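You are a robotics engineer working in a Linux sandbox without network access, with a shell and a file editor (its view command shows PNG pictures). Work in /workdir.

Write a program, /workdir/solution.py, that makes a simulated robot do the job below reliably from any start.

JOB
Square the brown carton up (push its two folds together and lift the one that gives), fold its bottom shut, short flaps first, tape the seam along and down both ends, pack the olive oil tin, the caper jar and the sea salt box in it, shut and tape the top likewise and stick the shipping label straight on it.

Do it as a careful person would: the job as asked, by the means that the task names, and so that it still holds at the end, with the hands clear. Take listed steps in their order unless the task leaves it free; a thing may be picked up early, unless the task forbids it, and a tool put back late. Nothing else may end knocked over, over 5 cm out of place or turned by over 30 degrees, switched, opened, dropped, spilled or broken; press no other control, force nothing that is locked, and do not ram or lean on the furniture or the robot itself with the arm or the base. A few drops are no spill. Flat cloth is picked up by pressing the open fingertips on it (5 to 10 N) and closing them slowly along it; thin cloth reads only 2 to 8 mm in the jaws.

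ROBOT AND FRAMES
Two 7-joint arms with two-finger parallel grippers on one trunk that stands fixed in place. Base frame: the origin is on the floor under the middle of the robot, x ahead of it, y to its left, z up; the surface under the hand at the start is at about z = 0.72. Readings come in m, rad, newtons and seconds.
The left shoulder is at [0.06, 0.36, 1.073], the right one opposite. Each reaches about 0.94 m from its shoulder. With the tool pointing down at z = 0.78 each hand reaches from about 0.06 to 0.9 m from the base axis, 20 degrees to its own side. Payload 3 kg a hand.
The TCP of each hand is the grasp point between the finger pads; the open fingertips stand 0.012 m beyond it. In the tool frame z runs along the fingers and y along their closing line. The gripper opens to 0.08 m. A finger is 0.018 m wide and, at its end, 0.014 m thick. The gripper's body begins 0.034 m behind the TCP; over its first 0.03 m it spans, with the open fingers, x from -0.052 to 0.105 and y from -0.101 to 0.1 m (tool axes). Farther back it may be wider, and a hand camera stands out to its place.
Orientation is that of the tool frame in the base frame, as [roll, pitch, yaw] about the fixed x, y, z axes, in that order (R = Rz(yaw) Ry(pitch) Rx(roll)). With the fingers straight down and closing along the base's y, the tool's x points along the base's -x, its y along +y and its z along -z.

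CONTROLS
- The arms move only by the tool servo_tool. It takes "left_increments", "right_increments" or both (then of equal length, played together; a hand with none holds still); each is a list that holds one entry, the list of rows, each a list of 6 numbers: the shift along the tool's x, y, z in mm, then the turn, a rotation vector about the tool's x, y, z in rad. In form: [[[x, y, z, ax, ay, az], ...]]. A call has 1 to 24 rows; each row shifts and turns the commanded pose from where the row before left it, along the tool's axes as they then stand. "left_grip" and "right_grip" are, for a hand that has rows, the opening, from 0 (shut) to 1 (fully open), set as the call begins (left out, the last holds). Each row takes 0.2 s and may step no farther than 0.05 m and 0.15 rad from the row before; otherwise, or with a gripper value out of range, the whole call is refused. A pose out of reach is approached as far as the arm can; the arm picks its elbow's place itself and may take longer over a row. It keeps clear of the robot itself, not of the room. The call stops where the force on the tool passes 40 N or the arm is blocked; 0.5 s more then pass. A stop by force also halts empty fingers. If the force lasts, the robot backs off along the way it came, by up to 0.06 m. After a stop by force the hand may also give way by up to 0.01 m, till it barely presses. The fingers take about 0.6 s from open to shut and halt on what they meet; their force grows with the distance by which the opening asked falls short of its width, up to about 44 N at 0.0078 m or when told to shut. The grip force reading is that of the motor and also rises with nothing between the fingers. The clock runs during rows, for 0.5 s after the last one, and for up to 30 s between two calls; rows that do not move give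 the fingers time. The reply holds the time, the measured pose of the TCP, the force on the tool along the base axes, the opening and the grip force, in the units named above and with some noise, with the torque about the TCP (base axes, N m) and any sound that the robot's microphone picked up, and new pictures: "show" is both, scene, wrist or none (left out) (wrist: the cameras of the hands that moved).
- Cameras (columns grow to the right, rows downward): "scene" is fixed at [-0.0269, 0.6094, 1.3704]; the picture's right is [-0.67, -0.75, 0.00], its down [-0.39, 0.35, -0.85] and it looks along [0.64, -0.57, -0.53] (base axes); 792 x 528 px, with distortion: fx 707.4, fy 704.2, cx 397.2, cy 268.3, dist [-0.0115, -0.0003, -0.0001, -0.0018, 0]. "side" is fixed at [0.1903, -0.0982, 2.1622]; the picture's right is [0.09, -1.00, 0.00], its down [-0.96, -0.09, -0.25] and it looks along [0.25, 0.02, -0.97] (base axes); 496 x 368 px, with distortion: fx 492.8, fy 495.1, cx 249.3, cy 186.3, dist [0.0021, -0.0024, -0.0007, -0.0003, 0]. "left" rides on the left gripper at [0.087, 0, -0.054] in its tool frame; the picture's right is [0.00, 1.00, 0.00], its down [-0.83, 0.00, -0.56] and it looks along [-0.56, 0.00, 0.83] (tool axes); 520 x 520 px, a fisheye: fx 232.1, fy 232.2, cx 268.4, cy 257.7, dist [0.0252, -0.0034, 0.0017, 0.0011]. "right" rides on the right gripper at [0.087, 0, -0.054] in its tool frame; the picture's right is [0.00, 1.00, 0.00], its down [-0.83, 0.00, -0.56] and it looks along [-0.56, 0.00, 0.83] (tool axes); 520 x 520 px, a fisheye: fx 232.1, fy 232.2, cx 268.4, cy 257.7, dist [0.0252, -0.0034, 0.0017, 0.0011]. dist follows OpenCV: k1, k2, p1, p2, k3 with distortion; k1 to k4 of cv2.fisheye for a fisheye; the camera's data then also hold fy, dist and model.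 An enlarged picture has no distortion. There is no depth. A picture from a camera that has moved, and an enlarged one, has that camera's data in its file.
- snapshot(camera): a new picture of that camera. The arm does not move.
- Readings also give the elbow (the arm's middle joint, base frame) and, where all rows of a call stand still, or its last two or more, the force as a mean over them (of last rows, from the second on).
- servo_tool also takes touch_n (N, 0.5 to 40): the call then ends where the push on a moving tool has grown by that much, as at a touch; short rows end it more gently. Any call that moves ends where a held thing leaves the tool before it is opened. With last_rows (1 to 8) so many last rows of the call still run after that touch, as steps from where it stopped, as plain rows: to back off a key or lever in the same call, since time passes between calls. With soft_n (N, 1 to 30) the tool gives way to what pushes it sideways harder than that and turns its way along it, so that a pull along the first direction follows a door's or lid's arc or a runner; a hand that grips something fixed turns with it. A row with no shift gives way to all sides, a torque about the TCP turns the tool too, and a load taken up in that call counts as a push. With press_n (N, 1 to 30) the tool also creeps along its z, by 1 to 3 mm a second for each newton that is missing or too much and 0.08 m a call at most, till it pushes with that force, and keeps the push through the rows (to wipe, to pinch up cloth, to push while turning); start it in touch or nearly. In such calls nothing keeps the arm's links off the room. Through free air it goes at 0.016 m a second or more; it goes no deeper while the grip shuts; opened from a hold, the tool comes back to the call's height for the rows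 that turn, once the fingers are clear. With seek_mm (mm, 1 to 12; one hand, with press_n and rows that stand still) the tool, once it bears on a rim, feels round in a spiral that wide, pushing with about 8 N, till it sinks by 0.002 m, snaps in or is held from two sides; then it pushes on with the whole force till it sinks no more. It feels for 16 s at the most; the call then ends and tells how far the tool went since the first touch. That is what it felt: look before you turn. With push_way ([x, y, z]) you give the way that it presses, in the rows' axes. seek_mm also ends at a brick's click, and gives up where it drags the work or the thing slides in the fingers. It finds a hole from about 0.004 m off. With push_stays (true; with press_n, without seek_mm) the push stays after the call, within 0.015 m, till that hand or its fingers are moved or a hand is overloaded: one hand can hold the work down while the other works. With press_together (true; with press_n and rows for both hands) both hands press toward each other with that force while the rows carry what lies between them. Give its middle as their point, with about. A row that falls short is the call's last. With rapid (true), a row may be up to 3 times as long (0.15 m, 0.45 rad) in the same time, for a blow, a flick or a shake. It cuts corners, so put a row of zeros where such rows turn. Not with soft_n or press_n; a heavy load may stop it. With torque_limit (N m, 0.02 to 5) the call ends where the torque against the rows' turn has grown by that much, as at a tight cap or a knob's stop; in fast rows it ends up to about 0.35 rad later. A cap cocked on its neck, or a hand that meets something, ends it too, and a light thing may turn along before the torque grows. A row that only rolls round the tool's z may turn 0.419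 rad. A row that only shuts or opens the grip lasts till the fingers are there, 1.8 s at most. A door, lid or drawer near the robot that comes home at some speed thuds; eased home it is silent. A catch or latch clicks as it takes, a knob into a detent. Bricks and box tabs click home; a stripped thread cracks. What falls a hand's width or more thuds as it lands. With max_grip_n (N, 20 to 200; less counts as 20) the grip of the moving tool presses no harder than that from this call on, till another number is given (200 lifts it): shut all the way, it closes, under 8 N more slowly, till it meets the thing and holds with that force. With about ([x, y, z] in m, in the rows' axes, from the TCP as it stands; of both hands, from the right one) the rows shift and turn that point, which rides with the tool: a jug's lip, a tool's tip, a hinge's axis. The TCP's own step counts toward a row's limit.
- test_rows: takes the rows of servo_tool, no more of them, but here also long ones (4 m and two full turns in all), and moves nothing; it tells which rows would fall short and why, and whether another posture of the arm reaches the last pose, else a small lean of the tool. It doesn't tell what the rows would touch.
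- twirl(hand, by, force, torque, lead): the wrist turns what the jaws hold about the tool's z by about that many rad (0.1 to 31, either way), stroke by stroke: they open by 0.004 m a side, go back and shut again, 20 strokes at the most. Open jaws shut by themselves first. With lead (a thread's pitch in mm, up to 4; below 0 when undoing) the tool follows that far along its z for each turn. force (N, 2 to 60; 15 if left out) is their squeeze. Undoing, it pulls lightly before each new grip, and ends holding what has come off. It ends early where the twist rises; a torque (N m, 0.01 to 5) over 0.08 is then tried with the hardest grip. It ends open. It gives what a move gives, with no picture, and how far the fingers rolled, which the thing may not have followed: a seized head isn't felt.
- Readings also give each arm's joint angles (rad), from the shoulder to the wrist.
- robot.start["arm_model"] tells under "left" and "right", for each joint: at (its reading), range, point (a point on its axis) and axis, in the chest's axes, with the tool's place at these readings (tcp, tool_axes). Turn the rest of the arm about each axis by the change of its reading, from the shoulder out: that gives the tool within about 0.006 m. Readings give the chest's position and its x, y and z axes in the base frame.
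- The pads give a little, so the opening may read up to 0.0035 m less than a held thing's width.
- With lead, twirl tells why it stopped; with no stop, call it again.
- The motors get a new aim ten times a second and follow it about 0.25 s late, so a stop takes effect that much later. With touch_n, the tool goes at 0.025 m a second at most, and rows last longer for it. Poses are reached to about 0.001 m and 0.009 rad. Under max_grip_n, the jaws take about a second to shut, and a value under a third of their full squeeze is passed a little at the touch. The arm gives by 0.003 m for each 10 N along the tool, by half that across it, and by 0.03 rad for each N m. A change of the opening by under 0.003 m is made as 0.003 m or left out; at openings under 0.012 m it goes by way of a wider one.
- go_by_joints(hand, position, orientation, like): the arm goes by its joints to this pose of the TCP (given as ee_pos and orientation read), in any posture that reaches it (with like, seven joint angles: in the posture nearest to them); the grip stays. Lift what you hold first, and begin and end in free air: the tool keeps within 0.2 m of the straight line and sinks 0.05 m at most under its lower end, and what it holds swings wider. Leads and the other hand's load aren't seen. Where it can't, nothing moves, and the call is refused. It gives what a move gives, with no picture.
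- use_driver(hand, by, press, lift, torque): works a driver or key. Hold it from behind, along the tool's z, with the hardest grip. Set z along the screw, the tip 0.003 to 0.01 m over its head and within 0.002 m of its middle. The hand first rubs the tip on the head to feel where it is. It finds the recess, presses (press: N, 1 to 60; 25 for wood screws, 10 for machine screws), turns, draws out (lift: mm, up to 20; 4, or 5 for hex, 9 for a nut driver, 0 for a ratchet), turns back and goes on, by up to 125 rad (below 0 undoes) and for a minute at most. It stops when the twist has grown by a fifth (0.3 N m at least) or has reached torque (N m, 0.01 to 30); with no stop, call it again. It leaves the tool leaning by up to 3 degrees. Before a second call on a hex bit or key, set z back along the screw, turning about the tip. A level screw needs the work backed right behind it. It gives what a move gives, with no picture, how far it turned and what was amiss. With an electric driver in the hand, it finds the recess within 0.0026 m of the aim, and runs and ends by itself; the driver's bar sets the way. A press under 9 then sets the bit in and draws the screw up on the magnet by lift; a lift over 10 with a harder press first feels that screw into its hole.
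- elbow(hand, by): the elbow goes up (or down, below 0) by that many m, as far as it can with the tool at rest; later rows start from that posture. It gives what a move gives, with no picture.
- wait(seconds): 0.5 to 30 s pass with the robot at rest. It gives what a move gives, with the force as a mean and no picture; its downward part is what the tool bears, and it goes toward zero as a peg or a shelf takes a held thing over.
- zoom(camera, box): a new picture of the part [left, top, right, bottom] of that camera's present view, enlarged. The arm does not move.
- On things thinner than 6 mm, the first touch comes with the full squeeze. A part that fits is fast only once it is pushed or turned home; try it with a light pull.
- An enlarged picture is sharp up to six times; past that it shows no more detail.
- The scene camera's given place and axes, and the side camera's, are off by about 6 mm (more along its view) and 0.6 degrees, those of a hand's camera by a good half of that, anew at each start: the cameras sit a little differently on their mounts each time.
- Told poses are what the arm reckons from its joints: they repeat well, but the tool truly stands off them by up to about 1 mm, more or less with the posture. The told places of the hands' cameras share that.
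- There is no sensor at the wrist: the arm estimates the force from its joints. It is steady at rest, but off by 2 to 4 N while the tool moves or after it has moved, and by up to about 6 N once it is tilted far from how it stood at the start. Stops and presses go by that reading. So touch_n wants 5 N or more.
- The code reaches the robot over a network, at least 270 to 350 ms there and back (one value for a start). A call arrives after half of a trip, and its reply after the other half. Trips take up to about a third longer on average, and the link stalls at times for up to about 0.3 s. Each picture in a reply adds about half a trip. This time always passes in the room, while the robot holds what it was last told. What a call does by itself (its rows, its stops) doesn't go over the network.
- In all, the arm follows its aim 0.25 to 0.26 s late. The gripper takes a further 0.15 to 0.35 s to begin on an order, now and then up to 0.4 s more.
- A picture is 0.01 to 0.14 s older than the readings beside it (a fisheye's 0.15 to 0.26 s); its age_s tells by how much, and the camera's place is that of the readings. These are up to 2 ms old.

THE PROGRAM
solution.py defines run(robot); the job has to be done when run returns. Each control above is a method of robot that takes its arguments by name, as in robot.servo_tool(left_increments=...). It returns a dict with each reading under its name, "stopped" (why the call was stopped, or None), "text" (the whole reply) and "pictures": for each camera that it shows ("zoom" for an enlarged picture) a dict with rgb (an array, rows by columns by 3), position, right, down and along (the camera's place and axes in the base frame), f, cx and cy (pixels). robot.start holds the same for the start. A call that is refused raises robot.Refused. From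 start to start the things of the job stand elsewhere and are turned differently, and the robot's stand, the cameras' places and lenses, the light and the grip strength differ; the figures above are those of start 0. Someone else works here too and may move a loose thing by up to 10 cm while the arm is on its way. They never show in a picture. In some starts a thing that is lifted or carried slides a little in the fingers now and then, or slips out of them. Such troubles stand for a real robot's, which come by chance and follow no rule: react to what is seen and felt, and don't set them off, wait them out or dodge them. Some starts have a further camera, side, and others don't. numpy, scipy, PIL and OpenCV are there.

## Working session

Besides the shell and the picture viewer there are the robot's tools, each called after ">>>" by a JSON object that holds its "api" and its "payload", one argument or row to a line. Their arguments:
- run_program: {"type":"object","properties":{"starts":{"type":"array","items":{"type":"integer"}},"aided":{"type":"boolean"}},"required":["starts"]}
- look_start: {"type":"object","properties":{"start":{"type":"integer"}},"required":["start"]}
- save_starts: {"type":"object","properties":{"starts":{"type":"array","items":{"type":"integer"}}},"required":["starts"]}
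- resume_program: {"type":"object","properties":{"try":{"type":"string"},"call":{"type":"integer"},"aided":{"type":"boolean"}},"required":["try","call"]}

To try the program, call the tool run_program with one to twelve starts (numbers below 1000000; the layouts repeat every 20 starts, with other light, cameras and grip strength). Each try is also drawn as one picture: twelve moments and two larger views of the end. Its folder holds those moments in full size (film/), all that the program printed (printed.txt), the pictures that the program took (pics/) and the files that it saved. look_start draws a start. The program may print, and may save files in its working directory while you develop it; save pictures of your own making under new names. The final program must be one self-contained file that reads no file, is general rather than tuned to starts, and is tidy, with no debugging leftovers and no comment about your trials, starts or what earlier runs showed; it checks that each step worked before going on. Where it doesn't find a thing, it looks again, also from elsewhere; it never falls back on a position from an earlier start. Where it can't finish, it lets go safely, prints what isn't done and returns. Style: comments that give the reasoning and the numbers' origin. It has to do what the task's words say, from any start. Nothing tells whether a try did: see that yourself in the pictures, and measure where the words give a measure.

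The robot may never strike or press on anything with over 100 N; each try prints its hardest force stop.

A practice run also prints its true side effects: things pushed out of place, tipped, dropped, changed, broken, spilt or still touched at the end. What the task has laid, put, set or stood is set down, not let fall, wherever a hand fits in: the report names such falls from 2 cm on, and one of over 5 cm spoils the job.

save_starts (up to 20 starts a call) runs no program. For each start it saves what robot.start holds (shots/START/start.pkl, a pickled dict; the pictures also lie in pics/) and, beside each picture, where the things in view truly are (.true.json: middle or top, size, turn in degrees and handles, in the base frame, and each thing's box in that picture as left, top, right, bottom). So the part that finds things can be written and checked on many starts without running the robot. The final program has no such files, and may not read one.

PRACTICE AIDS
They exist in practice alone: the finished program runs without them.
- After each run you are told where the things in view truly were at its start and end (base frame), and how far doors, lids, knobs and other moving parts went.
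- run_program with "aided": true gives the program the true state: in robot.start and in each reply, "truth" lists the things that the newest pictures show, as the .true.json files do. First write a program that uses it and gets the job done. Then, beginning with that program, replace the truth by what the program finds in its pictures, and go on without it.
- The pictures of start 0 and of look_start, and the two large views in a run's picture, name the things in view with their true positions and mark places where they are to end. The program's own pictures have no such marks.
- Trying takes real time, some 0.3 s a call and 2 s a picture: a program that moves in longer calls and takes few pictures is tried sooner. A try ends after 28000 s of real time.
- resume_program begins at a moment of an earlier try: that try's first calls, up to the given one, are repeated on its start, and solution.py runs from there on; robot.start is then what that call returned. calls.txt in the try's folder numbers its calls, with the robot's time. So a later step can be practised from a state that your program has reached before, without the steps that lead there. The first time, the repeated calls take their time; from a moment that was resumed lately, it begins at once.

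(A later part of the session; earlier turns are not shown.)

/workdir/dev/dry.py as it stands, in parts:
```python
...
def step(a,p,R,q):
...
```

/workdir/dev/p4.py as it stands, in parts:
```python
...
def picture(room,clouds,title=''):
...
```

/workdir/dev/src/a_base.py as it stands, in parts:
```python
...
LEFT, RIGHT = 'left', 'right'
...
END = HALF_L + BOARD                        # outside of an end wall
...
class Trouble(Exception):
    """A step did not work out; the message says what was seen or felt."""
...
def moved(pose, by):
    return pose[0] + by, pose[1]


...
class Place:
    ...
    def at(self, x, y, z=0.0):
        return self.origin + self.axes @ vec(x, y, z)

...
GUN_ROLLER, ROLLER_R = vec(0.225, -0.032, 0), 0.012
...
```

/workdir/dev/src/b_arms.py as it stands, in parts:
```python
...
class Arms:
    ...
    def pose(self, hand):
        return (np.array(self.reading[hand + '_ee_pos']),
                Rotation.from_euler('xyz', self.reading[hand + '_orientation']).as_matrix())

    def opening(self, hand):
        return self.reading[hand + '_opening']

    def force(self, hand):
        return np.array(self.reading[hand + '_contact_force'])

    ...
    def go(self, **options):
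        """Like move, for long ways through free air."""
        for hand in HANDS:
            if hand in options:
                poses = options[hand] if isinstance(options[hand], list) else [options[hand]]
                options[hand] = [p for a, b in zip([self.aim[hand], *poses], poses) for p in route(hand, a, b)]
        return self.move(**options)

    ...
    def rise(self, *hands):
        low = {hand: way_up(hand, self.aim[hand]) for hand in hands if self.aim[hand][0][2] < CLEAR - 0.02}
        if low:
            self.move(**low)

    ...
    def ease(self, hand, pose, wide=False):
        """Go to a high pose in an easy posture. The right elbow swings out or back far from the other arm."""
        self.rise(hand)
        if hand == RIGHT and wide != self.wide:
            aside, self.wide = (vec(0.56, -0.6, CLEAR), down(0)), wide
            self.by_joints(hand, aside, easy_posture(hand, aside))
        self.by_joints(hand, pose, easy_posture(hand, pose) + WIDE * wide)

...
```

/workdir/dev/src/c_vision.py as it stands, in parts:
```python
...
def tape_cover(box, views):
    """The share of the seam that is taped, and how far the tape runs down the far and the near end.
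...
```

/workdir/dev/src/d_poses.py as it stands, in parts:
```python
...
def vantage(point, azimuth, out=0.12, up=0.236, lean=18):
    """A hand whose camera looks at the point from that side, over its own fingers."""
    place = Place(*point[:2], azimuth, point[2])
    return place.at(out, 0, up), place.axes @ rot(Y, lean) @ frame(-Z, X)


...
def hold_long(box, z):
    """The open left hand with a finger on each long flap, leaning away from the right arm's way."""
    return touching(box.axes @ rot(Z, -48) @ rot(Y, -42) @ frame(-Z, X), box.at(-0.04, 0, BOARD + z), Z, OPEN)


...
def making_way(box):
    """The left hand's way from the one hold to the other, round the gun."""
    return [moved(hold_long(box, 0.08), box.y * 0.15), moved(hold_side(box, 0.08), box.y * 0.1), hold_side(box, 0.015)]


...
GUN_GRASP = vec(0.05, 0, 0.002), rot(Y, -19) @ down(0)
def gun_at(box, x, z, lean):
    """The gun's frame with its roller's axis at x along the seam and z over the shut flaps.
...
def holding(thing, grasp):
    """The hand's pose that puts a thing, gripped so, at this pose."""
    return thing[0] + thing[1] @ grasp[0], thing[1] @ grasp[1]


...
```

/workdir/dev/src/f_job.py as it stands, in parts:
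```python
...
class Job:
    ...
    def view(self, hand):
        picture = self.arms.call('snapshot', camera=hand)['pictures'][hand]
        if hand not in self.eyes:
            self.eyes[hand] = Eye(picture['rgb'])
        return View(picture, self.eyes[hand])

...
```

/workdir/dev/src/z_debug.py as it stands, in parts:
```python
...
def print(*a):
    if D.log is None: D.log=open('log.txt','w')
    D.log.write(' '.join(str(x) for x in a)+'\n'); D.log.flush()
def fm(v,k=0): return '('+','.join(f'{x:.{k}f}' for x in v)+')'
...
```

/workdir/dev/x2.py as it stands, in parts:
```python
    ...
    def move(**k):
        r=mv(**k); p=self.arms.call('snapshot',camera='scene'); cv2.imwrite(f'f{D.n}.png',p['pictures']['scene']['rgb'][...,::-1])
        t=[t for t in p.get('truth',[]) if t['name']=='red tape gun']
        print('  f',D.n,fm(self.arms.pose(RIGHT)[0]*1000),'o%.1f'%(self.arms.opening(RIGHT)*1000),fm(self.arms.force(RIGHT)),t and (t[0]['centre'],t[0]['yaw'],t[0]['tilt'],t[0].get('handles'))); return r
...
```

```bash
cd /workdir/dev; grep -n "GUN\|ROLLER" src/a_base.py src/c_vision.py src/e_room.py | cut -c1-200; grep -n "def gun_model" -A14 src/c_vision.py; grep -n "def refit" -A16 src/c_vision.py; grep -h "refit v[0-9]*r" /workdir/runs/08[01]*/log.txt /workdir/runs/079*/log.txt | sed 's/.*e(\([-0-9.]*\),.*/\1/' | paste - - | awk '{printf "%s/%s ", $1,$2}'
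```

```text
src/a_base.py:194:GUN_Z = TABLE + 0.029
src/a_base.py:195:GUN_ROLL = vec(0.1215, 0.0255, 0)
src/a_base.py:196:GUN_ROLLER, ROLLER_R = vec(0.225, -0.032, 0), 0.012
src/a_base.py:197:GUN_RED = np.vstack([cuboid((0, 0, 0), (0.127, 0.02, 0.028)), disc(GUN_ROLL + Z * 0.024, 0.0375, 0.004)])
src/a_base.py:201:    return placed(GUN_RED, rot(Z, p[2]), vec(p[0], p[1], GUN_Z))
src/a_base.py:206:    return placed(cuboid((-0.018, 0, 0), (0.09, 0.02, 0.028)), rot(Z, p[2]) @ rot(Y, -4), vec(p[0], p[1], GUN_Z - 0.008))
src/c_vision.py:266:    for hub, handle, distance, bearing in red_pairs(views, on_table, GUN_Z + 0.02):
src/c_vision.py:267:        if hub[4] > 0.06 and handle[3] > 0.09 and abs(distance - np.linalg.norm(GUN_ROLL)) < 0.025:
src/c_vision.py:268:            yaw = bearing - math.degrees(math.atan2(GUN_ROLL[1], GUN_ROLL[0]))
src/c_vision.py:269:            tries.append((gun_model, Place(*hub[:2], yaw).shifted(*-GUN_ROLL[:2]).numbers))
src/c_vision.py:271:    return found and Place(*found[0], GUN_Z)
src/c_vision.py:277:    for hub, handle, distance, bearing in red_pairs(views, on_table, GUN_Z + 0.01):
src/c_vision.py:281:    return found and Place(*found[0], GUN_Z - 0.011)
src/c_vision.py:286:    point = hand[0] + hand[1] @ GUN_GRASP[1].T @ (vec(0.0635, 0, 0.009) - GUN_GRASP[0])
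src/e_room.py:20:GUN_BODY = np.vstack([cuboid((0, 0, 0), (0.13, 0.022, 0.032)), disc(GUN_ROLL, 0.055, 0.058),
src/e_room.py:92:            'roll': prism(self.gun.shifted(*GUN_ROLL[:2]), 0.055, 0.055, TABLE + 0.058, 8),
src/e_room.py:150:    r = ROLLER_R
src/e_room.py:170:        gun = dots(GUN_BODY, 0.02)
src/e_room.py:173:                               hand_dots([holding(spot, GUN_GRASP) for spot in taping_way(box)], 0.022)])
323:def refit(model, place, tint, first, close):
324-    """The place from the view that found it and a close one; None if by the close one it is not there any more."""
325-    numbers, agree = fit(model, place.numbers, (0.005, 0.005, 4), [close], tint)
326-    if agree < 0.2 or Place(*numbers).apart(place) > 0.012:
327-        return None
328-    return Place(*fit(model, numbers, (0.005, 0.005, 4), [first, close], tint, reaches=(5, 3, 2, 2))[0], place.origin[2])
329-
330-
331-def likeliest(model, shape, near, views):
332-    """Where within 0.18 m of a place the carton of this shape lies best inside its colour, for three ranges of yaw."""
333-    cloud = dots(model(vec(0, 0, 0, *shape)), 0.02)
334-    cloud = cloud[::len(cloud) // 200]
335-    shifts = np.array([(x, y, 0) for x, y in around(near, 0.18, 0.015)])
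336-    for yaws in near.yaw + np.arange(-90, 91, 9).reshape(3, -1):
337-        scores = {}
338-        for yaw in yaws:
339-            points = shifts[:, None] + cloud @ rot(Z, yaw).T
5.3/2.2 2.5/2.1 2.7/1.3 1.7/1.2 1.5/-0.2 5.4/-0.1 0.8/1.2 1.2/1.8 1.9/2.2 2.4/1.5 1.9/1.5 2.1/2.4 2.3/2.3 1.6/2.0 1.6/-1.7 -1.2/-1.2 -0.7/0.9 1.3/0.5 1.3/-0.5 0.1/-0.6 0.2/1.7 1.8/-0.3 0.6/-2.1 -1.8/-1.2 1.0/1.4 1.9/1.0 1.5/1.0 1.2/0.3 0.5/0.3 0.8/0.3 1.0/0.4 1.0/1.5 2.5/1.8 1.8/1.0 2.3/0.7 1.5/0.9 1.7/2.2 2.0/2.3 2.3/0.4 1.3/0.7 1.8/0.7 1.8/0.9 5.9/6.3 6.0/6.1 5.7/5.9 5.9/5.2 5.1/5.0 4.7/1.0 1.7/1.3 2.8/0.0 0.2/3.6 3.7/3.8 3.8/3.5 3.7/4.1 4.0/4.2 4.2/0.8 1.1/0.1 4.7/-0.3 0.2/-0.9 0.1/ 
```

```bash
cd /workdir/dev; cat src/e_room.py
```

```text
# ---------------------------------------------------------------- room to work

def dots(blocks, spacing=0.015):
    """Points all over the surfaces of these blocks."""
    points = []
    for corner, *edges in blocks:
        ticks = [np.linspace(0, 1, int(np.linalg.norm(edge) / spacing) + 2) for edge in edges]
        grid = np.stack(np.meshgrid(*ticks), -1).reshape(-1, 3)
        points.append(corner + grid[(grid % 1 == 0).any(1)] @ edges)
    return np.vstack(points)


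# In tool axes, from the robot's description and its pictures: the body, the
# plug opposite the camera, the camera, and the wrist behind them.
HAND = dots(np.vstack([cuboid((0, 0, -0.044), (0.05, 0.202, 0.02)), cuboid((0, 0, -0.08), (0.064, 0.202, 0.045)),
                       cuboid((-0.04, 0, -0.075), (0.024, 0.04, 0.05)), cuboid((0.0875, 0, -0.054), (0.035, 0.036, 0.036))]))
WRIST = dots(cuboid((0, 0, -0.19), (0.1, 0.1, 0.17)), 0.03)
FINGER = dots(np.vstack([cuboid((0, 0.007, 0), (0.018, 0.014, 0.024)), cuboid((0, 0.013, -0.025), (0.021, 0.026, 0.018))]))
GUN_BODY = np.vstack([cuboid((0, 0, 0), (0.13, 0.022, 0.032)), disc(GUN_ROLL, 0.055, 0.058),
                      cuboid((0.2, -0.015, 0), (0.09, 0.04, 0.058), rot(Z, -30))])


def hand_dots(poses, opening=OPEN):
    finger = FINGER + Y * opening / 2
    local = np.vstack([HAND, WRIST, finger, finger * (1, -1, 1)])
    return np.vstack([position + local @ turn.T for position, turn in poses])


def thinned(*clouds):
    """One point for each cube of 8 mm, and only those lower than the leaflet's top, the highest thing there."""
    points = np.vstack(clouds)
    points = points[points[:, 2] < TABLE + 0.28]
    return points[np.unique(np.round(points / 0.008), axis=0, return_index=True)[1]]


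def prism(place, x, y, top, corners=4):
    """An upright solid as the rows (normal, offset) of its faces; x and y are half its sides."""
    faces = [(*Z, top)]
    for k in range(corners):
        normal = rot(Z, place.yaw + 360 * k / corners) @ X
        faces.append((*normal, normal @ place.origin + (y if k % 2 else x)))
    return np.array(faces)


def good_solid(name, place):
    length, width, height = GOODS[name]
    if name == TIN:                             # its spout stands out by 12 mm at +x
        return prism(place.shifted(0.006, 0), length / 2 + 0.006, width / 2, TABLE + height)
    return prism(place, length / 2, width / 2, TABLE + height, 8 if name == JAR else 4)


def gap(points, solid):
    return float((points @ solid[:, :3].T - solid[:, 3]).max(1).min()) if len(points) else 1.0


def nearness(room):
    """Coming within 20 mm of a thing costs more the nearer it is, and 4 mm is too near."""
    return (max(0.02 - room, 0) / 0.008) ** 2 + 100 * (room < 0.004)


CARRY = TABLE + 0.26                        # the TCP's height when it carries a good over the upright flaps

# What it costs to set a good aside: the larger, the harder it is to find room for it.
PRICES = {JAR: 3, SALT: 5, TIN: 7}

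# What to do, the goods that are in its way, the points that it passes through, and its cost.
Plan = collections.namedtuple('Plan', 'choice blocking points cost')


class Room:
    """Where the things on the table stand, and how near a set of points comes to them."""

    def __init__(self, front, left, right):
        self.front, self.left, self.right = front, left, right
        self.goods, self.gun, self.label, self.leaflet = {}, None, None, None
        self.stuck = set()                      # goods for which there is no other place

    def on_table(self, x, y, margin=0.0):
        return self.front + margin < x < self.front + 0.7 - margin and self.right + margin < y < self.left - margin

    def solids(self):
        slope = vec(-0.8, 0, 0.6)               # the leaflet leans back by 37 degrees

        def leaflet(foot, left, right):
            return np.array([(*slope, slope @ vec(foot, 0, TABLE)), (*Y, left), (*-Y, -right), (*Z, TABLE + 0.265)])
        return {
            'leaflet': leaflet(*(self.leaflet or (self.front + 0.4, self.left - 0.25, self.right))),
            # The feeder, with the label that juts out of it.
            'feeder': prism(self.label.shifted(0.0275, 0), 0.0595, 0.06, LABEL_Z),
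            'label': np.vstack([prism(self.label, LABEL_L / 2, LABEL_W / 2, LABEL_Z), (*-Z, 0.003 - LABEL_Z)]),
            'roll': prism(self.gun.shifted(*GUN_ROLL[:2]), 0.055, 0.055, TABLE + 0.058, 8),
            'handle': prism(self.gun, 0.065, 0.012, TABLE + 0.046),
            'nose': prism(self.gun.shifted(0.2, -0.015, -30), 0.045, 0.02, TABLE + 0.058),
            # The next table has a leaflet too; low lids lie on it from 0.055 m beyond the edge on, and tall pots from 0.125 m.
            'next leaflet': leaflet(self.front + 0.46, self.left + 0.5, self.left + 0.02),
            'lids': np.array([(*-Y, -self.left - 0.055), (*Z, TABLE + 0.026)]),
            'pots': np.array([(*-Y, -self.left - 0.125), (*Z, TABLE + 0.1)]),
            **{name: good_solid(name, place) for name, place in self.goods.items()}}

    @staticmethod
    def gaps(points, solids):
        low = points[points[:, 2] < TABLE + 0.13]
        return {name: gap(points if 'leaflet' in name else low, solid) for name, solid in solids.items()}

    def choose(self, options, skip=(), extra=None, dearer=1.0, later=None):
        """The best of (cost, choice, points) options, where points is a function; returns a Plan.

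        Goods may be in the way at a price, since they can be set aside. later
        tells what a choice will cost in later steps.
        """
        solids = {name: solid for name, solid in {**self.solids(), **(extra or {})}.items() if name not in skip}
        prices = {name: price * dearer for name, price in PRICES.items() if name not in self.stuck}
        best = Plan(None, [], None, 50.0)
        for cost, choice, points in sorted(options, key=lambda option: option[0]):
            if cost >= best.cost:
                break
            points, blocking = points(), []
            for name, room in self.gaps(points, solids).items():
                price = prices.get(name, math.inf) + max(0.004 - room, 0) / 0.01
                if price < nearness(room):
                    blocking.append(name)
                cost += min(price, nearness(room))
            if cost < best.cost and later:
                cost += later(choice)
            if cost < best.cost:
                best = Plan(choice, blocking, points, cost)
        return best


def around(place, reach, step=0.01):
    ticks = np.arange(-reach, reach + 1e-6, step)
    return [(place.origin[0] + x, place.origin[1] + y) for x in ticks for y in ticks]


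def between(a, b, count):
    return [Place(*(a.numbers + (b.numbers - a.numbers) * k), a.origin[2]) for k in np.linspace(0, 1, count)]


def sweep(cloud, *places):
    return lambda: np.vstack([place.level(0).spread(cloud) for place in places])


def carton_dots(rim, lower, skew=0, long=0):
    return dots(standing_carton(rim, lower)(vec(0, 0, 0, skew, 0, long, 0, long)), 0.02)


def taping_way(box):
    """The gun's frames where it reaches farthest out."""
    r = ROLLER_R
    return [gun_at(box, *spot) for spot in ((END + r + 0.012, -0.04, -25), (END + r + 0.012, 0.02, -18), (END, r, -25),
                                            (-END - r, -0.052, 72), (-END - 0.03, -0.052, 40))]


class Clouds:
    """All that the carton, the hands and the gun pass through in each step, about a place at the origin."""

    def __init__(self):
        here = Place(0, 0, 0)
        upended, upright = here.level(RIM_UPENDED), here.level(RIM_UPRIGHT)
        self.flat = thinned(dots(lying_carton(vec(0, 0, 0, 2)), 0.02))
        self.squaring = thinned(
            self.flat, dots(lying_carton(vec(0, -SQUARE_DRIFT, 0, 60)), 0.02),
            hand_dots([pose for rise, slack in ((2, 0.021), (14, 0), (25, 0), (40, 0), (56, 0), (60, 0.02))
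                       for pose in squaring(here, rise, slack)], 0.05),
            hand_dots([level_pinch(here, vec(x, -SQUARE_DRIFT - 0.07, TABLE + 0.125), 0) for x in (-0.1, -0.15)], 0.04))
        self.upended = thinned(carton_dots(RIM_UPENDED, 0))
        self.skewed = thinned(self.upended, carton_dots(RIM_UPENDED, 0, skew=32),
                              hand_dots([short_push(upended, s, bend) for s in (1, -1) for bend in (0, 150)]))
        gun = dots(GUN_BODY, 0.02)
        taping = [np.vstack([origin + gun @ axes.T for origin, axes in taping_way(box)]
                            + [hand_dots([hold_side(box, -0.008), long_press(box, 1, 90), long_press(box, -1, 90)]),
                               hand_dots([holding(spot, GUN_GRASP) for spot in taping_way(box)], 0.022)])
                  for box in (upended, upright)]
        self.bottom = thinned(self.upended, taping[0])
        self.holding = {box.origin[2]: np.vstack([dots(standing_carton(box.origin[2], 90)(vec(0, 0, 0, 0, 90, 90, 90, 90)), 0.02),
                                                  hand_dots([hold_long(box, 0)])]) for box in (upended, upright)}
        self.top = thinned(taping[1], *(carton_dots(RIM_UPRIGHT, 90, long=bend) for bend in (-90, -115, -140)),
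                           hand_dots([splaying(upright, s, -140) for s in (1, -1)], 0.06))
        clamps = [clamping(upended, s, room) for s in (1, -1) for room in (0, 0.03)]
        middle = upended.level(RIM_UPENDED - HEIGHT / 2)
        self.clamping = thinned(self.upended, hand_dots(clamps, 0.05))
        self.on_end = thinned(dots(carton_on_end(np.zeros(7)), 0.02), hand_dots(
            [carried(pose, middle.origin, quarter_turn(middle, here.level(TABLE + END)))[-1] for pose in clamps], 0.05))
        self.nudging = thinned(dots(cuboid((0, 0, TABLE + 0.053), (2 * END, 0.148, 0.106)), 0.02),
                               hand_dots([nudging(upright, s, room) for s in (1, -1) for room in (0, 0.02)]))


def fetching_room(clouds, gun, box):
    """How far the hand that fetches the gun stays from the carton and from the hand that holds it shut."""
    return gap(sweep(clouds.holding[box.origin[2]], box)(), prism(gun.shifted(0.005, 0), 0.085, 0.112, CLEAR + 1))


def taping_places(room, clouds, rim):
    """(cost, place) where the right arm can roll the gun over the carton and down both ends.

    By the arm's model that takes 0.42 to 0.48 m from its shoulder: nearer, the
    gun's handle meets the arm, farther, the arm is stretched. Over the upended
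    carton the handle is level with the shoulder, so that needs 0.45 m. The seam has to
    point somewhat left of the line from the shoulder, the more so the nearer.
    """
    for distance, bearing in itertools.product(np.arange(0.45 if rim == RIM_UPENDED else 0.42, 0.481, 0.01), np.arange(4, 42, 1.5)):
        x, y, _ = SHOULDER[RIGHT] + rot(Z, bearing) @ X * distance
        place = Place(x, y, 24 + 0.7 * bearing - 130 * (distance - 0.44))
        overhang = room.front + 0.1 - x         # the roller presses 0.085 m before the middle
        cost = ((distance - 0.445) / 0.025) ** 2 + ((bearing - 21) / 14) ** 2 + (max(overhang + 0.02, 0) / 0.02) ** 2
        cost += (max(distance - 0.46, 0) / 0.005) ** 2      # folding may push it 0.01 m farther
        if overhang < 0.015:
            yield cost + nearness(fetching_room(clouds, room.gun, place.level(rim))), place


def pinching_room(flat, swing):
    """How far the left arm is from its limits when it comes to pinch the risen carton's flap.

    By test_rows its wrist meets the trunk before x = 0.09 and the right arm's base beyond
    y = -0.21, and flips where the hand points less than 30 degrees off the arm's line.
    """
    x, y, _ = backed(level_pinch(flat, flat.at(-0.145, -SQUARE_DRIFT - 0.06), swing), 0.207)[0]
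    line = math.degrees(math.atan2(y - SHOULDER[LEFT][1], x - SHOULDER[LEFT][0]))
    return min(x - 0.09, y + 0.21, (flat.yaw + swing - line - 30) * 0.004, 0.06 - y)


def plan_squaring(room, clouds, flat):
    """Where to slide the flat carton so that both hands fit at its folds, and the left one can then turn it."""
    def passing(place):
        # At the start it may lie nearer to a thing than is otherwise allowed.
        return np.vstack([sweep(clouds.squaring, place)(), sweep(clouds.flat * (0.97, 0.97, 1), *between(flat, place, 4)[1:])()])

    options, fold = [], -HALF_L - 2 * HALF_W
    for (x, y), turn in itertools.product(around(flat, 0.15, 0.015), (0, -10, 10, -20, 20, -30, 30, -45, 45)):
        place = Place(x, y, flat.yaw + turn)
        if abs(place.yaw) < 36 and all(room.on_table(*place.at(-HEIGHT / 2, side)[:2]) for side in (HALF_L, fold)):
            spare = min(max(pinching_room(place, swing) for swing in SWINGS), elbow_room(RIGHT, place.at(0, fold)))
            way = place.apart(flat) + abs(turn) * 0.004
            cost = (way > 0.001) * 0.6 + way / 0.08 + (max(0.04 - spare, 0) / 0.025) ** 2 + (place.yaw / 30) ** 2
            if spare > 0.003:
                options.append((cost, place, lambda place=place: passing(place)))
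    return room.choose(options)


def plan_sliding(room, flat, goal):
    """Where on the flat carton, and turned how, the two hands clear the things beside it."""
    places, swings = between(flat, goal, 4), (0, 45, -45, 90, -90)
    options = []
    for stance in itertools.product((0, 0.05), (0, 0.025, -0.025), swings, swings):
        spare = min(elbow_room(RIGHT, sliding(place, -1, stance)[0]) for place in places)
        options.append((np.abs(stance) @ (10, 20, 0.005, 0.005) + (max(0.04 - spare, 0) / 0.016) ** 2, stance,
                        lambda stance=stance: hand_dots([sliding(place, s, stance) for place in places for s in (1, -1)])))
    return room.choose(options)


def plan_bottom(room, clouds):
    """Where to tape the bottom; from there the carton is also turned on the spot to yaw 0."""
    def turning(place):
        return np.vstack([sweep(clouds.bottom, place)(),
                          sweep(clouds.upended, *between(place, Place(*place.origin[:2], 0), 4)[1:])()])
    return room.choose([(cost, place, lambda place=place: turning(place))
                        for cost, place in taping_places(room, clouds, RIM_UPENDED)])


def plan_short_flaps(room, clouds, station):
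    """Near the station, with the seam across the robot so that each hand has one end."""
    def shifting(place):
        return np.vstack([sweep(clouds.skewed, place)(), sweep(clouds.upended, *between(place, station, 5)[1:-1])()])
    places = [Place(x, y, yaw) for x, y in around(station, 0.08, 0.02) for yaw in (70, 80, 90) if x > room.front + 0.1]
    return room.choose([((place.apart(station) / 0.06) ** 2 + abs(place.yaw - 80) / 30, place,
                         lambda place=place: shifting(place)) for place in places])


def plan_clamping(room, clouds, station):
    """The smooth fingers can turn the carton and push it across its seam, but not along it."""
    places = [Place(*station.origin[:2], yaw).shifted(0, aside)
              for yaw in (0, -10, 10) for aside in np.arange(-0.1, 0.121, 0.01)]
    return room.choose([(place.apart(station) / 0.08 + abs(place.yaw) / 15, place, sweep(clouds.clamping, place))
                        for place in places])


def plan_on_end(room, clouds, near):
    places = [Place(x, y, yaw) for x, y in around(near, 0.12, 0.015) for yaw in (-10, 0) if x > max(room.front + 0.06, 0.42)]
    return room.choose([((place.apart(near) / 0.1) ** 2 + (max(0.5 - place.origin[0], 0) / 0.08) ** 2 + abs(place.yaw + 10) / 40,
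                         place, sweep(clouds.on_end, place)) for place in places])


def plan_top(room, clouds):
    """Where to pack the carton and tape its top; its splayed flaps should leave room to take the goods."""
    return room.choose([(cost, place, sweep(clouds.top, place)) for cost, place in taping_places(room, clouds, RIM_UPRIGHT)
                        if stretch(LEFT, top_grip(place, CARRY, 0)) < 0.703],
                       later=lambda box: sum(min(PRICES[name], crowding(room, name, place, box))
                                             for name, place in room.goods.items()))


def pushing(clouds, box, place):
    """The points that the carton and the hands pass as it is turned on the spot and pushed to that place."""
    turned = Place(*box.origin[:2], place.yaw)
    return sweep(clouds.nudging, *between(box, turned, 3), *between(turned, place, 6)[1:])


def plan_return(room, clouds, box, goal):
    """The first of two pushes across the seam that bring the carton to goal; for this one it is turned off the goal's yaw."""
    along = goal.local(box.origin)[0]
    places = [Place(*box.origin[:2], goal.yaw - turn).shifted(0, -along / math.sin(math.radians(turn))) for turn in (60, 45, 30, -20)]
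    return room.choose([(place.apart(box) / 0.08, place, pushing(clouds, box, place))
                        for place in places if room.on_table(*place.origin[:2], 0.05)])


def labelling_room(box):
    """How far the left arm is from its full stretch, and its wrist from the right shoulder, while it labels the carton there.

    The wrist passes 0.2 m behind the carton's middle and 0.08 m left of it; by the arms' model it needs 0.23 m.
    """
    poses = [*sum(laying_way(box), []), *(raised(pose, 0.04) for pose in label_presses(box))]
    return min(0.71 - max(stretch(LEFT, pose) for pose in poses), math.dist(box.at(-0.204, 0.08)[:2], SHOULDER[RIGHT][:2]) - 0.23)


def plan_labelling(room, clouds, box):
    """Where to push the shut carton so that the left hand gets past it to the label, and reaches its top."""
    fetching = hand_dots(sum(label_way(room.label), []), 0.04)
    options = []
    for yaw, aside in itertools.product(box.yaw - np.arange(0, 61, 10), np.arange(-0.3, 0.301, 0.01)):
        place = Place(*box.origin[:2], yaw, RIM_UPRIGHT).shifted(0, aside)
        spare = min(gap(fetching, prism(place, END, HALF_W + BOARD, RIM_UPRIGHT + BOARD)), labelling_room(place))
        if spare > 0.012 and room.on_table(*place.origin[:2], 0.06):
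            way = abs(aside) + abs(yaw - box.yaw) * 0.003
            if way < 0.001:
                return Plan(box, [], None, 0)
            overhang = max(room.front + END - place.origin[0], 0)
            options.append((way / 0.08 + max(0.03 - spare, 0) / 0.01 + overhang / 0.03, place, pushing(clouds, box, place)))
    return room.choose(options)


# How each good is taken and laid in. The hand's body is wider than the carton, so the
# fingertips stop 0.06 m over its floor, and the camera keeps them in its near half.
# The tin is held off its middle, no farther than a 21 N grip bears, picked with a
# lean and laid in without, so that its far end touches down first. The jar comes
# down along the near wall, past the tin, with the hand leaning away from the short
# flap. The salt box lies on the tin. way: x, height and lean of the fingertips.
Packing = collections.namedtuple('Packing', 'behind depth lean force way')
PACKING = {TIN: Packing(0.036, 0.015, -15, 36, ((-0.018, 0.12, 0), (-0.018, 0.082, 0), (-0.005, 0.068, 0), (-0.005, 0.062, 0))),
           JAR: Packing(0, 0.015, 16, 25, ((-0.053, 0.16, 26), (-0.069, 0.13, 26), (-0.073, 0.09, 22), (-0.072, 0.069, 16))),
           SALT: Packing(0.012, 0.017, 0, 20, ((-0.005, 0.125, 0), (-0.005, 0.072, 0)))}


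def good_grip(name, place, turn, lean, roll, packing):
    """The hand at a good, its camera turned so far from the good's x; at the middle unless it is for packing.

    A roll lifts one end of the hand's body over a neighbour; the good tips with the jaws as they shut.
    A tin whose spout will point at the jar has to lie 6 mm farther from it.
    """
    behind = PACKING[name].behind + 0.006 * (name == TIN and turn == 180) if packing else 0
    return top_grip(place.shifted(0, 0, turn).shifted(-behind, 0), TABLE + GOODS[name][2] - PACKING[name].depth, lean, roll)


def reaching(pose):
    """The cost and the points of the left hand's coming down to this pose; its elbow folds no more at a stretch of 0.2 m."""
    fold = min(stretch(LEFT, raised(pose, up)) for up in (0, 0.05, 0.1, 0.15, 0.2))
    if fold < 0.205 or not (within_reach(LEFT, pose) and within_reach(LEFT, raised(pose, 0.1))):
        return None
    return (abs(yaw_of(LEFT, pose[1]) + 110) / 150 + max(0.24 - fold, 0) / 0.02,
            lambda: hand_dots([pose, raised(pose, 0.03), raised(pose, 0.06)], 0.074))


def grips(name, place, packing):
    """Options for taking a good; their choice is (turn, lean, roll)."""
    for grip in itertools.product(range(0, 360, 15 if name == JAR else 180),
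                                  [PACKING[name].lean] if packing else (0, 15, -15, 28, -28),
                                  (0, 8, -8, 15, -15) if name == SALT else (0,)):
        way = reaching(good_grip(name, place, *grip, packing))
        if way:
            yield way[0] + abs(grip[1]) / 30 + abs(grip[2]) / 8, grip, way[1]


def plan_pick(room, name, carton, packing):
    """How to take a good; carton is the solid to keep off."""
    return room.choose(grips(name, room.goods[name], packing), skip=(name,), extra={'carton': carton},
                       dearer=2 if packing else math.inf)


def open_carton(box):
    """With its long flaps splayed."""
    return prism(box, END, HALF_W + BOARD + FLAP, RIM_UPRIGHT + 0.025)


def crowding(room, name, place, box):
    """What it costs to pack a good from that place into the carton there, the other goods left out."""
    return room.choose(grips(name, place, True), skip=GOODS, extra={'carton': open_carton(box)}).cost


def plan_parking(room, name, grip, carton, needed, wanted, box):
    """Where to set a good down: off the needed points, if possible off the wanted ones, and handy for packing at box."""
    start = room.goods[name]
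    body = dots(cuboid((0, 0, TABLE + 0.03), (*vec(*GOODS[name][:2]) + 0.02, 0.06)))
    needed, wanted = (points[points[:, 2] < TABLE + 0.09] for points in (needed, wanted))
    options = []
    for x, y, turn in itertools.product(np.arange(room.front + 0.03, 0.8, 0.015), np.arange(room.left - 0.03, -0.2, -0.015),
                                        range(-90, 91, 45 if name == JAR else 22)):
        place = Place(x, y, start.yaw + turn)
        solid, put = good_solid(name, place), reaching(good_grip(name, place, *grip[:2], 0, False))
        cost = put and place.apart(start) / 0.25 + put[0] + nearness(gap(needed, solid) - 0.004)
        if put and cost < 50:
            options.append((cost + min(nearness(gap(wanted, solid)), 3), place,
                            lambda place=place, put=put: np.vstack([put[1](), sweep(body, place)()])))
    return room.choose(options, skip=(name,), extra={'carton': carton}, dearer=math.inf,
                       later=lambda place: crowding(room, name, place, box))
```

```bash
cd /workdir/dev; cat > x3.py <<'E'
TRIES_=1
def do(self,name,step): step()
Job.do=do
def roll_tape(self):
        arms, box, r = self.arms, self.box, ROLLER_R
        give = np.interp(arms.reading['right_finger_force'], [21, 36], [0.007, 0])
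        def gun(x, z, lean):
            return holding(gun_at(box, x, z, lean), GUN_GRASP)
        def F(tag): print('  F',tag,fm(arms.force(RIGHT)@box.axes,1),'o%.1f'%(arms.opening(RIGHT)*1000),fm((arms.pose(RIGHT)[0]-arms.aim[RIGHT][0])@box.axes*1000,1),'L',fm(arms.force(LEFT)@box.axes,1),arms.heard[-12:]); arms.heard=''
        arms.go(right=[moved(gun(0.06, 0.11, -10), -box.y * 0.1), gun(END + 0.01, 0.07, -12), gun(END + r + 0.012, 0.02, -18)], step=0.03, turn=0.1)
        arms.move(right=gun(END + r + 0.012, -0.04, LEAN), step=0.02)
        arms.move(right=gun(END + r + 0.004, -0.04, LEAN), step=0.003,rest=3); F('free')
        for d,z in WAY:
            arms.move(right=gun(END + r - d, z, LEAN), step=STEP, rest=REST); F((d,z))
        arms.move(right=[gun(END + 0.004 - give / 3, r + 0.005, -20), gun(END - 0.012, r + 0.005, -12)], step=0.005, rest=3); F('over')
        for z in (0,0.002,0.004):
            arms.move(right=gun(END - 0.018, r - z, -10), step=0.005, rest=3); F(('top',z))
        arms.move(right=gun(0.05, r - 0.004, -5), step=0.005, rest=2); F('mid')
        arms.move(left=hold_long(box, 0.04), step=0.01)
        arms.go(left=making_way(box)[:1]); arms.rise(LEFT)
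        arms.move(right=gun(0.05,0.2,-5)); arms.move(right=moved(arms.aim[RIGHT],-box.y*0.25))
        arms.ease(LEFT, vantage(self.box.at(0.09, 0), self.box.yaw + 45, 0.11, 0.16, 20)); v=self.view(LEFT); print(tape_cover(box,[v,v]))
        cv2.imwrite('end.png',cv2.resize(v.picture['rgb'][175:275,225:325,::-1],(400,400),interpolation=cv2.INTER_CUBIC))
        raise Trouble('end')
Job.roll_tape=roll_tape
E
cat x3.py > x4.py; cat >> x4.py <<'E'
LEAN=-25; STEP=0.003; REST=3
WAY=[(0.003,-0.04),(0.006,-0.04),(0.009,-0.04),(0.010,-0.034),(0.011,-0.028),(0.012,-0.022),(0.013,-0.016),(0.0145,-0.01),(0.016,-0.004),(0.013,0.006)]
E
./B 081_start124 5 last=6 x4.py
```

```text
resume 081_start124 call 86
```

>>> {"api": "resume_program", "payload": {
  "try": "081_start124",
  "call": 86,
  "aided": true
}}

```text
start 124: the program ran to its end; ended at 351 s after 62 calls; force stops 0; side effects: order gun is still touched; picture: runs/082_start124/film.png
truly, at the start (base frame, m): brown carton middle [0.552, -0.034, 0.722], turned -95.0 degrees; olive oil tin middle [0.421, 0.143, 0.74], turned -178.0 degrees; brown carton inside top [0.508, -0.03, 0.793], turned -95.0 degrees; caper jar middle [0.358, 0.236, 0.753], turned 135.0 degrees; sea salt box middle [0.583, 0.157, 0.74], turned -43.0 degrees; shipping label middle [0.704, 0.076, 0.795], turned -69.0 degrees; brown carton back wall middle [0.54, -0.173, 0.731], turned to 178.0 degrees (shut 90.0, open 0.0); brown carton back bottom flap middle [0.454, -0.165, 0.731], turned to 0.0 degrees (shut 90.0, open 0.0); brown carton front bottom flap middle [0.466, -0.026, 0.722], turned to 0.0 degrees (shut 90.0, open 0.0); brown carton left wall middle [0.556, 0.001, 0.728], turned to 2.0 degrees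 (shut 90.0, open 0.0); brown carton left bottom flap middle [0.473, 0.009, 0.728], turned to 0.0 degrees (shut 90.0, open 0.0); brown carton right wall middle [0.537, -0.208, 0.724], turned to 2.0 degrees (shut 90.0, open 0.0); brown carton right bottom flap middle [0.455, -0.2, 0.724], turned to -0.0 degrees (shut 90.0, open 0.0); brown carton back top flap middle [0.626, -0.181, 0.731], turned to 0.0 degrees (shut 90.0, open 0.0); brown carton front top flap middle [0.638, -0.041, 0.722], turned to 0.0 degrees (shut 90.0, open 0.0); brown carton left top flap middle [0.638, -0.006, 0.728], turned to 0.0 degrees (shut 90.0, open 0.0)
truly, at the end (base frame, m): brown carton middle [0.395, -0.083, 0.841], turned -137.0 degrees; olive oil tin middle [0.421, 0.143, 0.74], turned -178.0 degrees; brown carton inside top [0.444, -0.135, 0.886], turned -137.0 degrees; caper jar middle [0.358, 0.236, 0.753], turned 135.0 degrees; sea salt box middle [0.583, 0.157, 0.74], turned -43.0 degrees; shipping label middle [0.704, 0.076, 0.795], turned -69.0 degrees; red tape gun middle [0.663, -0.208, 1.228], turned -133.0 degrees; brown carton front bottom flap middle [0.419, -0.109, 0.892], turned to 90.3 degrees (shut 90.0, open 0.0); brown carton right bottom flap middle [0.392, -0.186, 0.888], turned to 90.0 degrees (shut 90.0, open 0.0); brown carton back bottom flap middle [0.467, -0.164, 0.892], turned to 90.3 degrees (shut 90.0, open 0.0); brown carton left bottom flap middle [0.494, -0.087, 0.888], turned to 90.0 degrees (shut 90.0, open 0.0); brown carton right wall middle [0.365, -0.21, 0.841], turned to 88.5 degrees (shut 90.0, open 0.0); brown carton left wall middle [0.521, -0.063, 0.841], turned to 88.5 degrees (shut 90.0, open 0.0); brown carton back wall middle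 [0.491, -0.19, 0.841], turned to 91.5 degrees (shut 90.0, open 0.0); brown carton front top flap middle [0.396, -0.084, 0.755], turned to 1.5 degrees (shut 90.0, open 0.0); brown carton right top flap middle [0.365, -0.21, 0.759], turned to -0.0 degrees (shut 90.0, open 0.0)
truly, parts that move: brown carton back wall turns from 90 (shut) to 0 (open) degrees: 178 at the start, 81.1 to 178 on the way, 91.5 at the end; brown carton back bottom flap turns from 90 (shut) to 0 (open) degrees: 0 at the start, -1.4 to 90.3 on the way, 90.3 at the end; brown carton front bottom flap turns from 90 (shut) to 0 (open) degrees: 0 at the start, 0 to 90.3 on the way, 90.3 at the end; brown carton left wall turns from 90 (shut) to 0 (open) degrees: 2 at the start, 2 to 98.9 on the way, 88.5 at the end; brown carton left bottom flap turns from 90 (shut) to 0 (open) degrees: 0 at the start, 0 to 146.2 on the way, 90 at the end; brown carton right wall turns from 90 (shut) to 0 (open) degrees: 2 at the start, 2 to 98.9 on the way, 88.5 at the end; brown carton right bottom flap turns from 90 (shut) to 0 (open) degrees: -0 at the start, -0 to 138.6 on the way, 90 at the end; brown carton back top flap turns from 90 (shut) to 0 (open) degrees: 0 at the start, -2 to 0.8 on the way, -0.8 at the end
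```

```bash
cd /workdir/dev; grep "  F \|tape (\|heard" /workdir/runs/082*/log.txt | cut -c1-200
```

```text
  F free (-4.8,-2.2,-3.8) o22.1 (-0.1,-0.0,0.9) L (1.9,-3.1,15.3) 
  F (0.003, -0.04) (-1.1,-1.0,-3.5) o22.1 (1.3,-0.3,0.7) L (1.7,-3.3,15.6) 
  F (0.006, -0.04) (-0.6,-0.8,-2.6) o22.1 (1.3,-0.8,0.5) L (1.6,-3.4,15.4) heard: rip
  F (0.009, -0.04) (-0.2,-1.6,-3.1) o22.4 (1.1,-0.3,1.5) L (1.6,-3.4,15.5) 
  F (0.01, -0.034) (-2.9,-2.1,-4.7) o22.8 (1.5,-0.0,0.7) L (1.6,-3.3,15.6) 
  F (0.011, -0.028) (-1.2,-1.5,-4.7) o22.8 (1.4,-0.0,1.1) L (1.6,-3.2,15.6) 
  F (0.012, -0.022) (-1.0,-0.8,-4.7) o22.8 (1.7,-0.4,0.4) L (1.5,-3.2,15.5) 
  F (0.013, -0.016) (-1.1,-0.6,-4.8) o23.1 (1.6,0.1,0.7) L (1.4,-3.1,15.7) 
  F (0.0145, -0.01) (-0.5,-1.4,-4.3) o23.1 (1.8,0.2,0.8) L (1.4,-3.2,15.5) 
  F (0.016, -0.004) (-0.4,-1.8,-3.9) o23.5 (1.2,1.0,0.7) L (1.4,-2.9,15.5) heard: rip
  F (0.013, 0.006) (-3.9,-1.3,-3.3) o23.5 (0.6,0.7,0.3) L (1.3,-3.0,15.5) 
  F over (-4.9,0.1,-3.5) o22.1 (0.6,0.8,-0.2) L (1.5,-3.4,15.7) 
  F ('top', 0) (-3.8,-1.2,1.9) o22.1 (-0.3,1.0,1.0) L (1.7,-3.1,15.4) heard: rip
  F ('top', 0.002) (-3.5,-0.8,5.3) o22.1 (0.3,0.3,2.3) L (1.6,-3.4,15.3) 
  F ('top', 0.004) (-3.6,-1.9,6.6) o22.4 (-0.1,0.5,2.1) L (1.8,-3.2,15.4) 
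  F mid (-1.2,-0.4,7.3) o22.8 (1.1,0.3,2.1) L (1.7,-3.3,14.9) heard: rip
  #144 servo heard: snap
```

```bash
cd /workdir/dev; tail -4 /workdir/runs/082*/log.txt | cut -c1-200; ./M @82 1 300 end
```

```text
  #144 servo heard: snap
  #145 servo right hand out of reach, approached as far as the arm can: row 5 (row 5: the arm is stretched; short by 0.006 m and 0.0 rad)
FAILED #145 Trouble('a pose was out of reach')
run:2562 do:2573 shut_and_tape:2340 roll_tape:2592 move:410 Traceback (most recent call last):
  File "/workdir/dev/./M", line 18, in <module>
    cv2.imwrite('/tmp/a.jpg',np.vstack(rows),[1,90])
                             ~~~~~~~~~^^^^^^
    return _nx.concatenate(arrs, 0, dtype=dtype, casting=casting)
           ~~~~~~~~~~~~~~~^^^^^^^^^^^^^^^^^^^^^^^^^^^^^^^^^^^^^^^
ValueError: need at least one array to concatenate
```

View /tmp/a.jpg

```text
The path /tmp/a.jpg does not exist. Please provide a valid path.
```

```bash
cd /workdir/dev; python - <<'E'
s=open('x3.py').read()
s=s.replace("arms.move(right=gun(0.05,0.2,-5)); arms.move(right=moved(arms.aim[RIGHT],-box.y*0.25))","arms.move(right=gun(-0.03,0.1,-5)); arms.move(right=moved(arms.aim[RIGHT],-box.y*0.2-box.x*0.05))")
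s=s.replace("print(tape_cover(box,[v,v]))","tape_cover(box,[v,v])")
open('x3.py','w').write(s)
E
cat x3.py > x4.py; cat >> x4.py <<'E'
LEAN=-25; STEP=0.003; REST=2
WAY=[(0.009,-0.04)]+[p for z in (-0.034,-0.028,-0.022,-0.016,-0.01,-0.004) for p in ((0.0,z+0.002),(0.012,z))]+[(0.010,0.006)]
E
./B 081_start124 5 last=6 x4.py
```

```text
resume 081_start124 call 86
```

>>> {"api": "resume_program", "payload": {
  "try": "081_start124",
  "call": 86,
  "aided": true
}}

```text
start 124: the program ran to its end; ended at 366 s after 68 calls; force stops 0; side effects: order right is still touched; order gun is still touched; picture: runs/083_start124/film.png
truly, at the start (base frame, m): brown carton middle [0.552, -0.034, 0.722], turned -95.0 degrees; olive oil tin middle [0.421, 0.143, 0.74], turned -178.0 degrees; brown carton inside top [0.508, -0.03, 0.793], turned -95.0 degrees; caper jar middle [0.358, 0.236, 0.753], turned 135.0 degrees; sea salt box middle [0.583, 0.157, 0.74], turned -43.0 degrees; shipping label middle [0.704, 0.076, 0.795], turned -69.0 degrees; brown carton back wall middle [0.54, -0.173, 0.731], turned to 178.0 degrees (shut 90.0, open 0.0); brown carton back bottom flap middle [0.454, -0.165, 0.731], turned to 0.0 degrees (shut 90.0, open 0.0); brown carton front bottom flap middle [0.466, -0.026, 0.722], turned to 0.0 degrees (shut 90.0, open 0.0); brown carton left wall middle [0.556, 0.001, 0.728], turned to 2.0 degrees (shut 90.0, open 0.0); brown carton left bottom flap middle [0.473, 0.009, 0.728], turned to 0.0 degrees (shut 90.0, open 0.0); brown carton right wall middle [0.537, -0.208, 0.724], turned to 2.0 degrees (shut 90.0, open 0.0); brown carton right bottom flap middle [0.455, -0.2, 0.724], turned to -0.0 degrees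 (shut 90.0, open 0.0); brown carton back top flap middle [0.626, -0.181, 0.731], turned to 0.0 degrees (shut 90.0, open 0.0); brown carton front top flap middle [0.638, -0.041, 0.722], turned to 0.0 degrees (shut 90.0, open 0.0); brown carton left top flap middle [0.638, -0.006, 0.728], turned to 0.0 degrees (shut 90.0, open 0.0)
truly, at the end (base frame, m): brown carton middle [0.217, -0.229, 0.828], turned -131.0 degrees; olive oil tin middle [0.421, 0.143, 0.74], turned -178.0 degrees; brown carton inside top [0.261, -0.277, 0.882], turned -131.0 degrees; caper jar middle [0.358, 0.236, 0.753], turned 135.0 degrees; sea salt box middle [0.583, 0.157, 0.74], turned -43.0 degrees; shipping label middle [0.704, 0.076, 0.795], turned -69.0 degrees; red tape gun middle [0.566, -0.296, 1.114], turned -109.0 degrees; brown carton left wall middle [0.339, -0.2, 0.852], turned to 88.3 degrees (shut 90.0, open 0.0); brown carton left bottom flap middle [0.305, -0.225, 0.893], turned to 89.7 degrees (shut 90.0, open 0.0); label feeder middle [0.728, 0.086, 0.757], turned -69.0 degrees; brown carton back bottom flap middle [0.284, -0.304, 0.893], turned to 89.9 degrees (shut 90.0, open 0.0); brown carton left top flap middle [0.355, -0.2, 0.771], turned to 0.0 degrees (shut 90.0, open 0.0); brown carton back wall middle [0.319, -0.328, 0.848], turned to 91.7 degrees (shut 90.0, open 0.0); brown carton front bottom flap middle [0.233, -0.253, 0.883], turned to 89.9 degrees (shut 90.0, open 0.0)
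truly, parts that move: brown carton back wall turns from 90 (shut) to 0 (open) degrees: 178 at the start, 90.5 to 178 on the way, 91.7 at the end; brown carton back bottom flap turns from 90 (shut) to 0 (open) degrees: 0 at the start, -0.1 to 90.3 on the way, 89.9 at the end; brown carton front bottom flap turns from 90 (shut) to 0 (open) degrees: 0 at the start, 0 to 90.3 on the way, 89.9 at the end; brown carton left wall turns from 90 (shut) to 0 (open) degrees: 2 at the start, 2 to 89.5 on the way, 88.3 at the end; brown carton left bottom flap turns from 90 (shut) to 0 (open) degrees: 0 at the start, 0 to 96.3 on the way, 89.7 at the end; brown carton right wall turns from 90 (shut) to 0 (open) degrees: 2 at the start, 2 to 89.5 on the way, 88.3 at the end; brown carton right bottom flap turns from 90 (shut) to 0 (open) degrees: -0 at the start, -0 to 94.8 on the way, 89.7 at the end; brown carton back top flap turns from 90 (shut) to 0 (open) degrees: 0 at the start, -2.2 to 0.8 on the way, -0.8 at the end
```

```bash
cd /workdir/dev; grep "  F \|tape (\|heard\|FAIL" /workdir/runs/083*/log.txt | sed 's/L (.*) //' | cut -c1-200; ./M @83 1 300 end
```

```text
  F free (-4.8,-2.6,-3.2) o22.1 (-0.3,0.4,0.2) 
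  F (0.009, -0.04) (-0.5,-0.9,-3.9) o22.8 (0.7,0.3,0.6) heard: rip
  F (0.0, -0.032) (-5.6,-0.5,-4.7) o22.1 (-0.1,1.1,-0.2) 
  F (0.012, -0.034) (-0.7,0.6,-3.5) o23.1 (1.4,-0.9,0.3) heard: rip
  F (0.0, -0.026000000000000002) (-5.1,-0.7,-5.1) o22.1 (-0.1,0.4,-0.1) 
  F (0.012, -0.028) (0.2,-0.3,-4.6) o23.1 (1.4,-0.1,0.6) heard: rip
  F (0.0, -0.019999999999999997) (-4.0,-0.3,-4.4) o22.1 (0.2,-0.2,0.1) 
  F (0.012, -0.022) (-0.0,-1.1,-2.8) o23.5 (0.8,-0.5,0.5) 
  F (0.0, -0.014) (-5.2,-2.0,-3.5) o22.1 (0.2,-0.3,-0.1) 
  F (0.012, -0.016) (-0.5,-0.2,-2.4) o23.5 (0.5,-0.4,-0.2) 
  F (0.0, -0.008) (-4.3,-1.8,-4.1) o22.4 (-0.1,-0.5,-0.2) 
  F (0.012, -0.01) (-0.6,-0.4,-4.3) o23.5 (0.7,-0.5,-0.1) heard: rip
  F (0.0, -0.002) (-4.6,-1.8,-4.7) o22.4 (0.3,-0.8,-0.4) 
  F (0.012, -0.004) (0.7,-1.9,-3.9) o23.5 (1.2,-1.2,0.5) heard: rip
  F (0.01, 0.006) (-3.2,-2.1,-5.5) o23.5 (0.4,-1.0,0.1) 
  F over (0.8,-1.9,0.1) o23.5 (1.4,-0.7,2.0) heard: rip
  F ('top', 0) (3.4,-1.8,13.8) o24.1 (2.3,-0.8,6.8) 
  F ('top', 0.002) (-1.5,-1.5,-3.6) o25.2 (0.2,-0.8,0.1) heard: rip
  F ('top', 0.004) (-1.8,-1.5,-3.2) o25.2 (0.3,-1.0,0.1) 
  F mid (0.2,-1.1,-2.7) o30.3 (1.2,-0.8,-0.4) 
  #145 servo heard: snap
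  tape (0.024,0.010,0.010) v151l
FAILED #151 Trouble('end')
```

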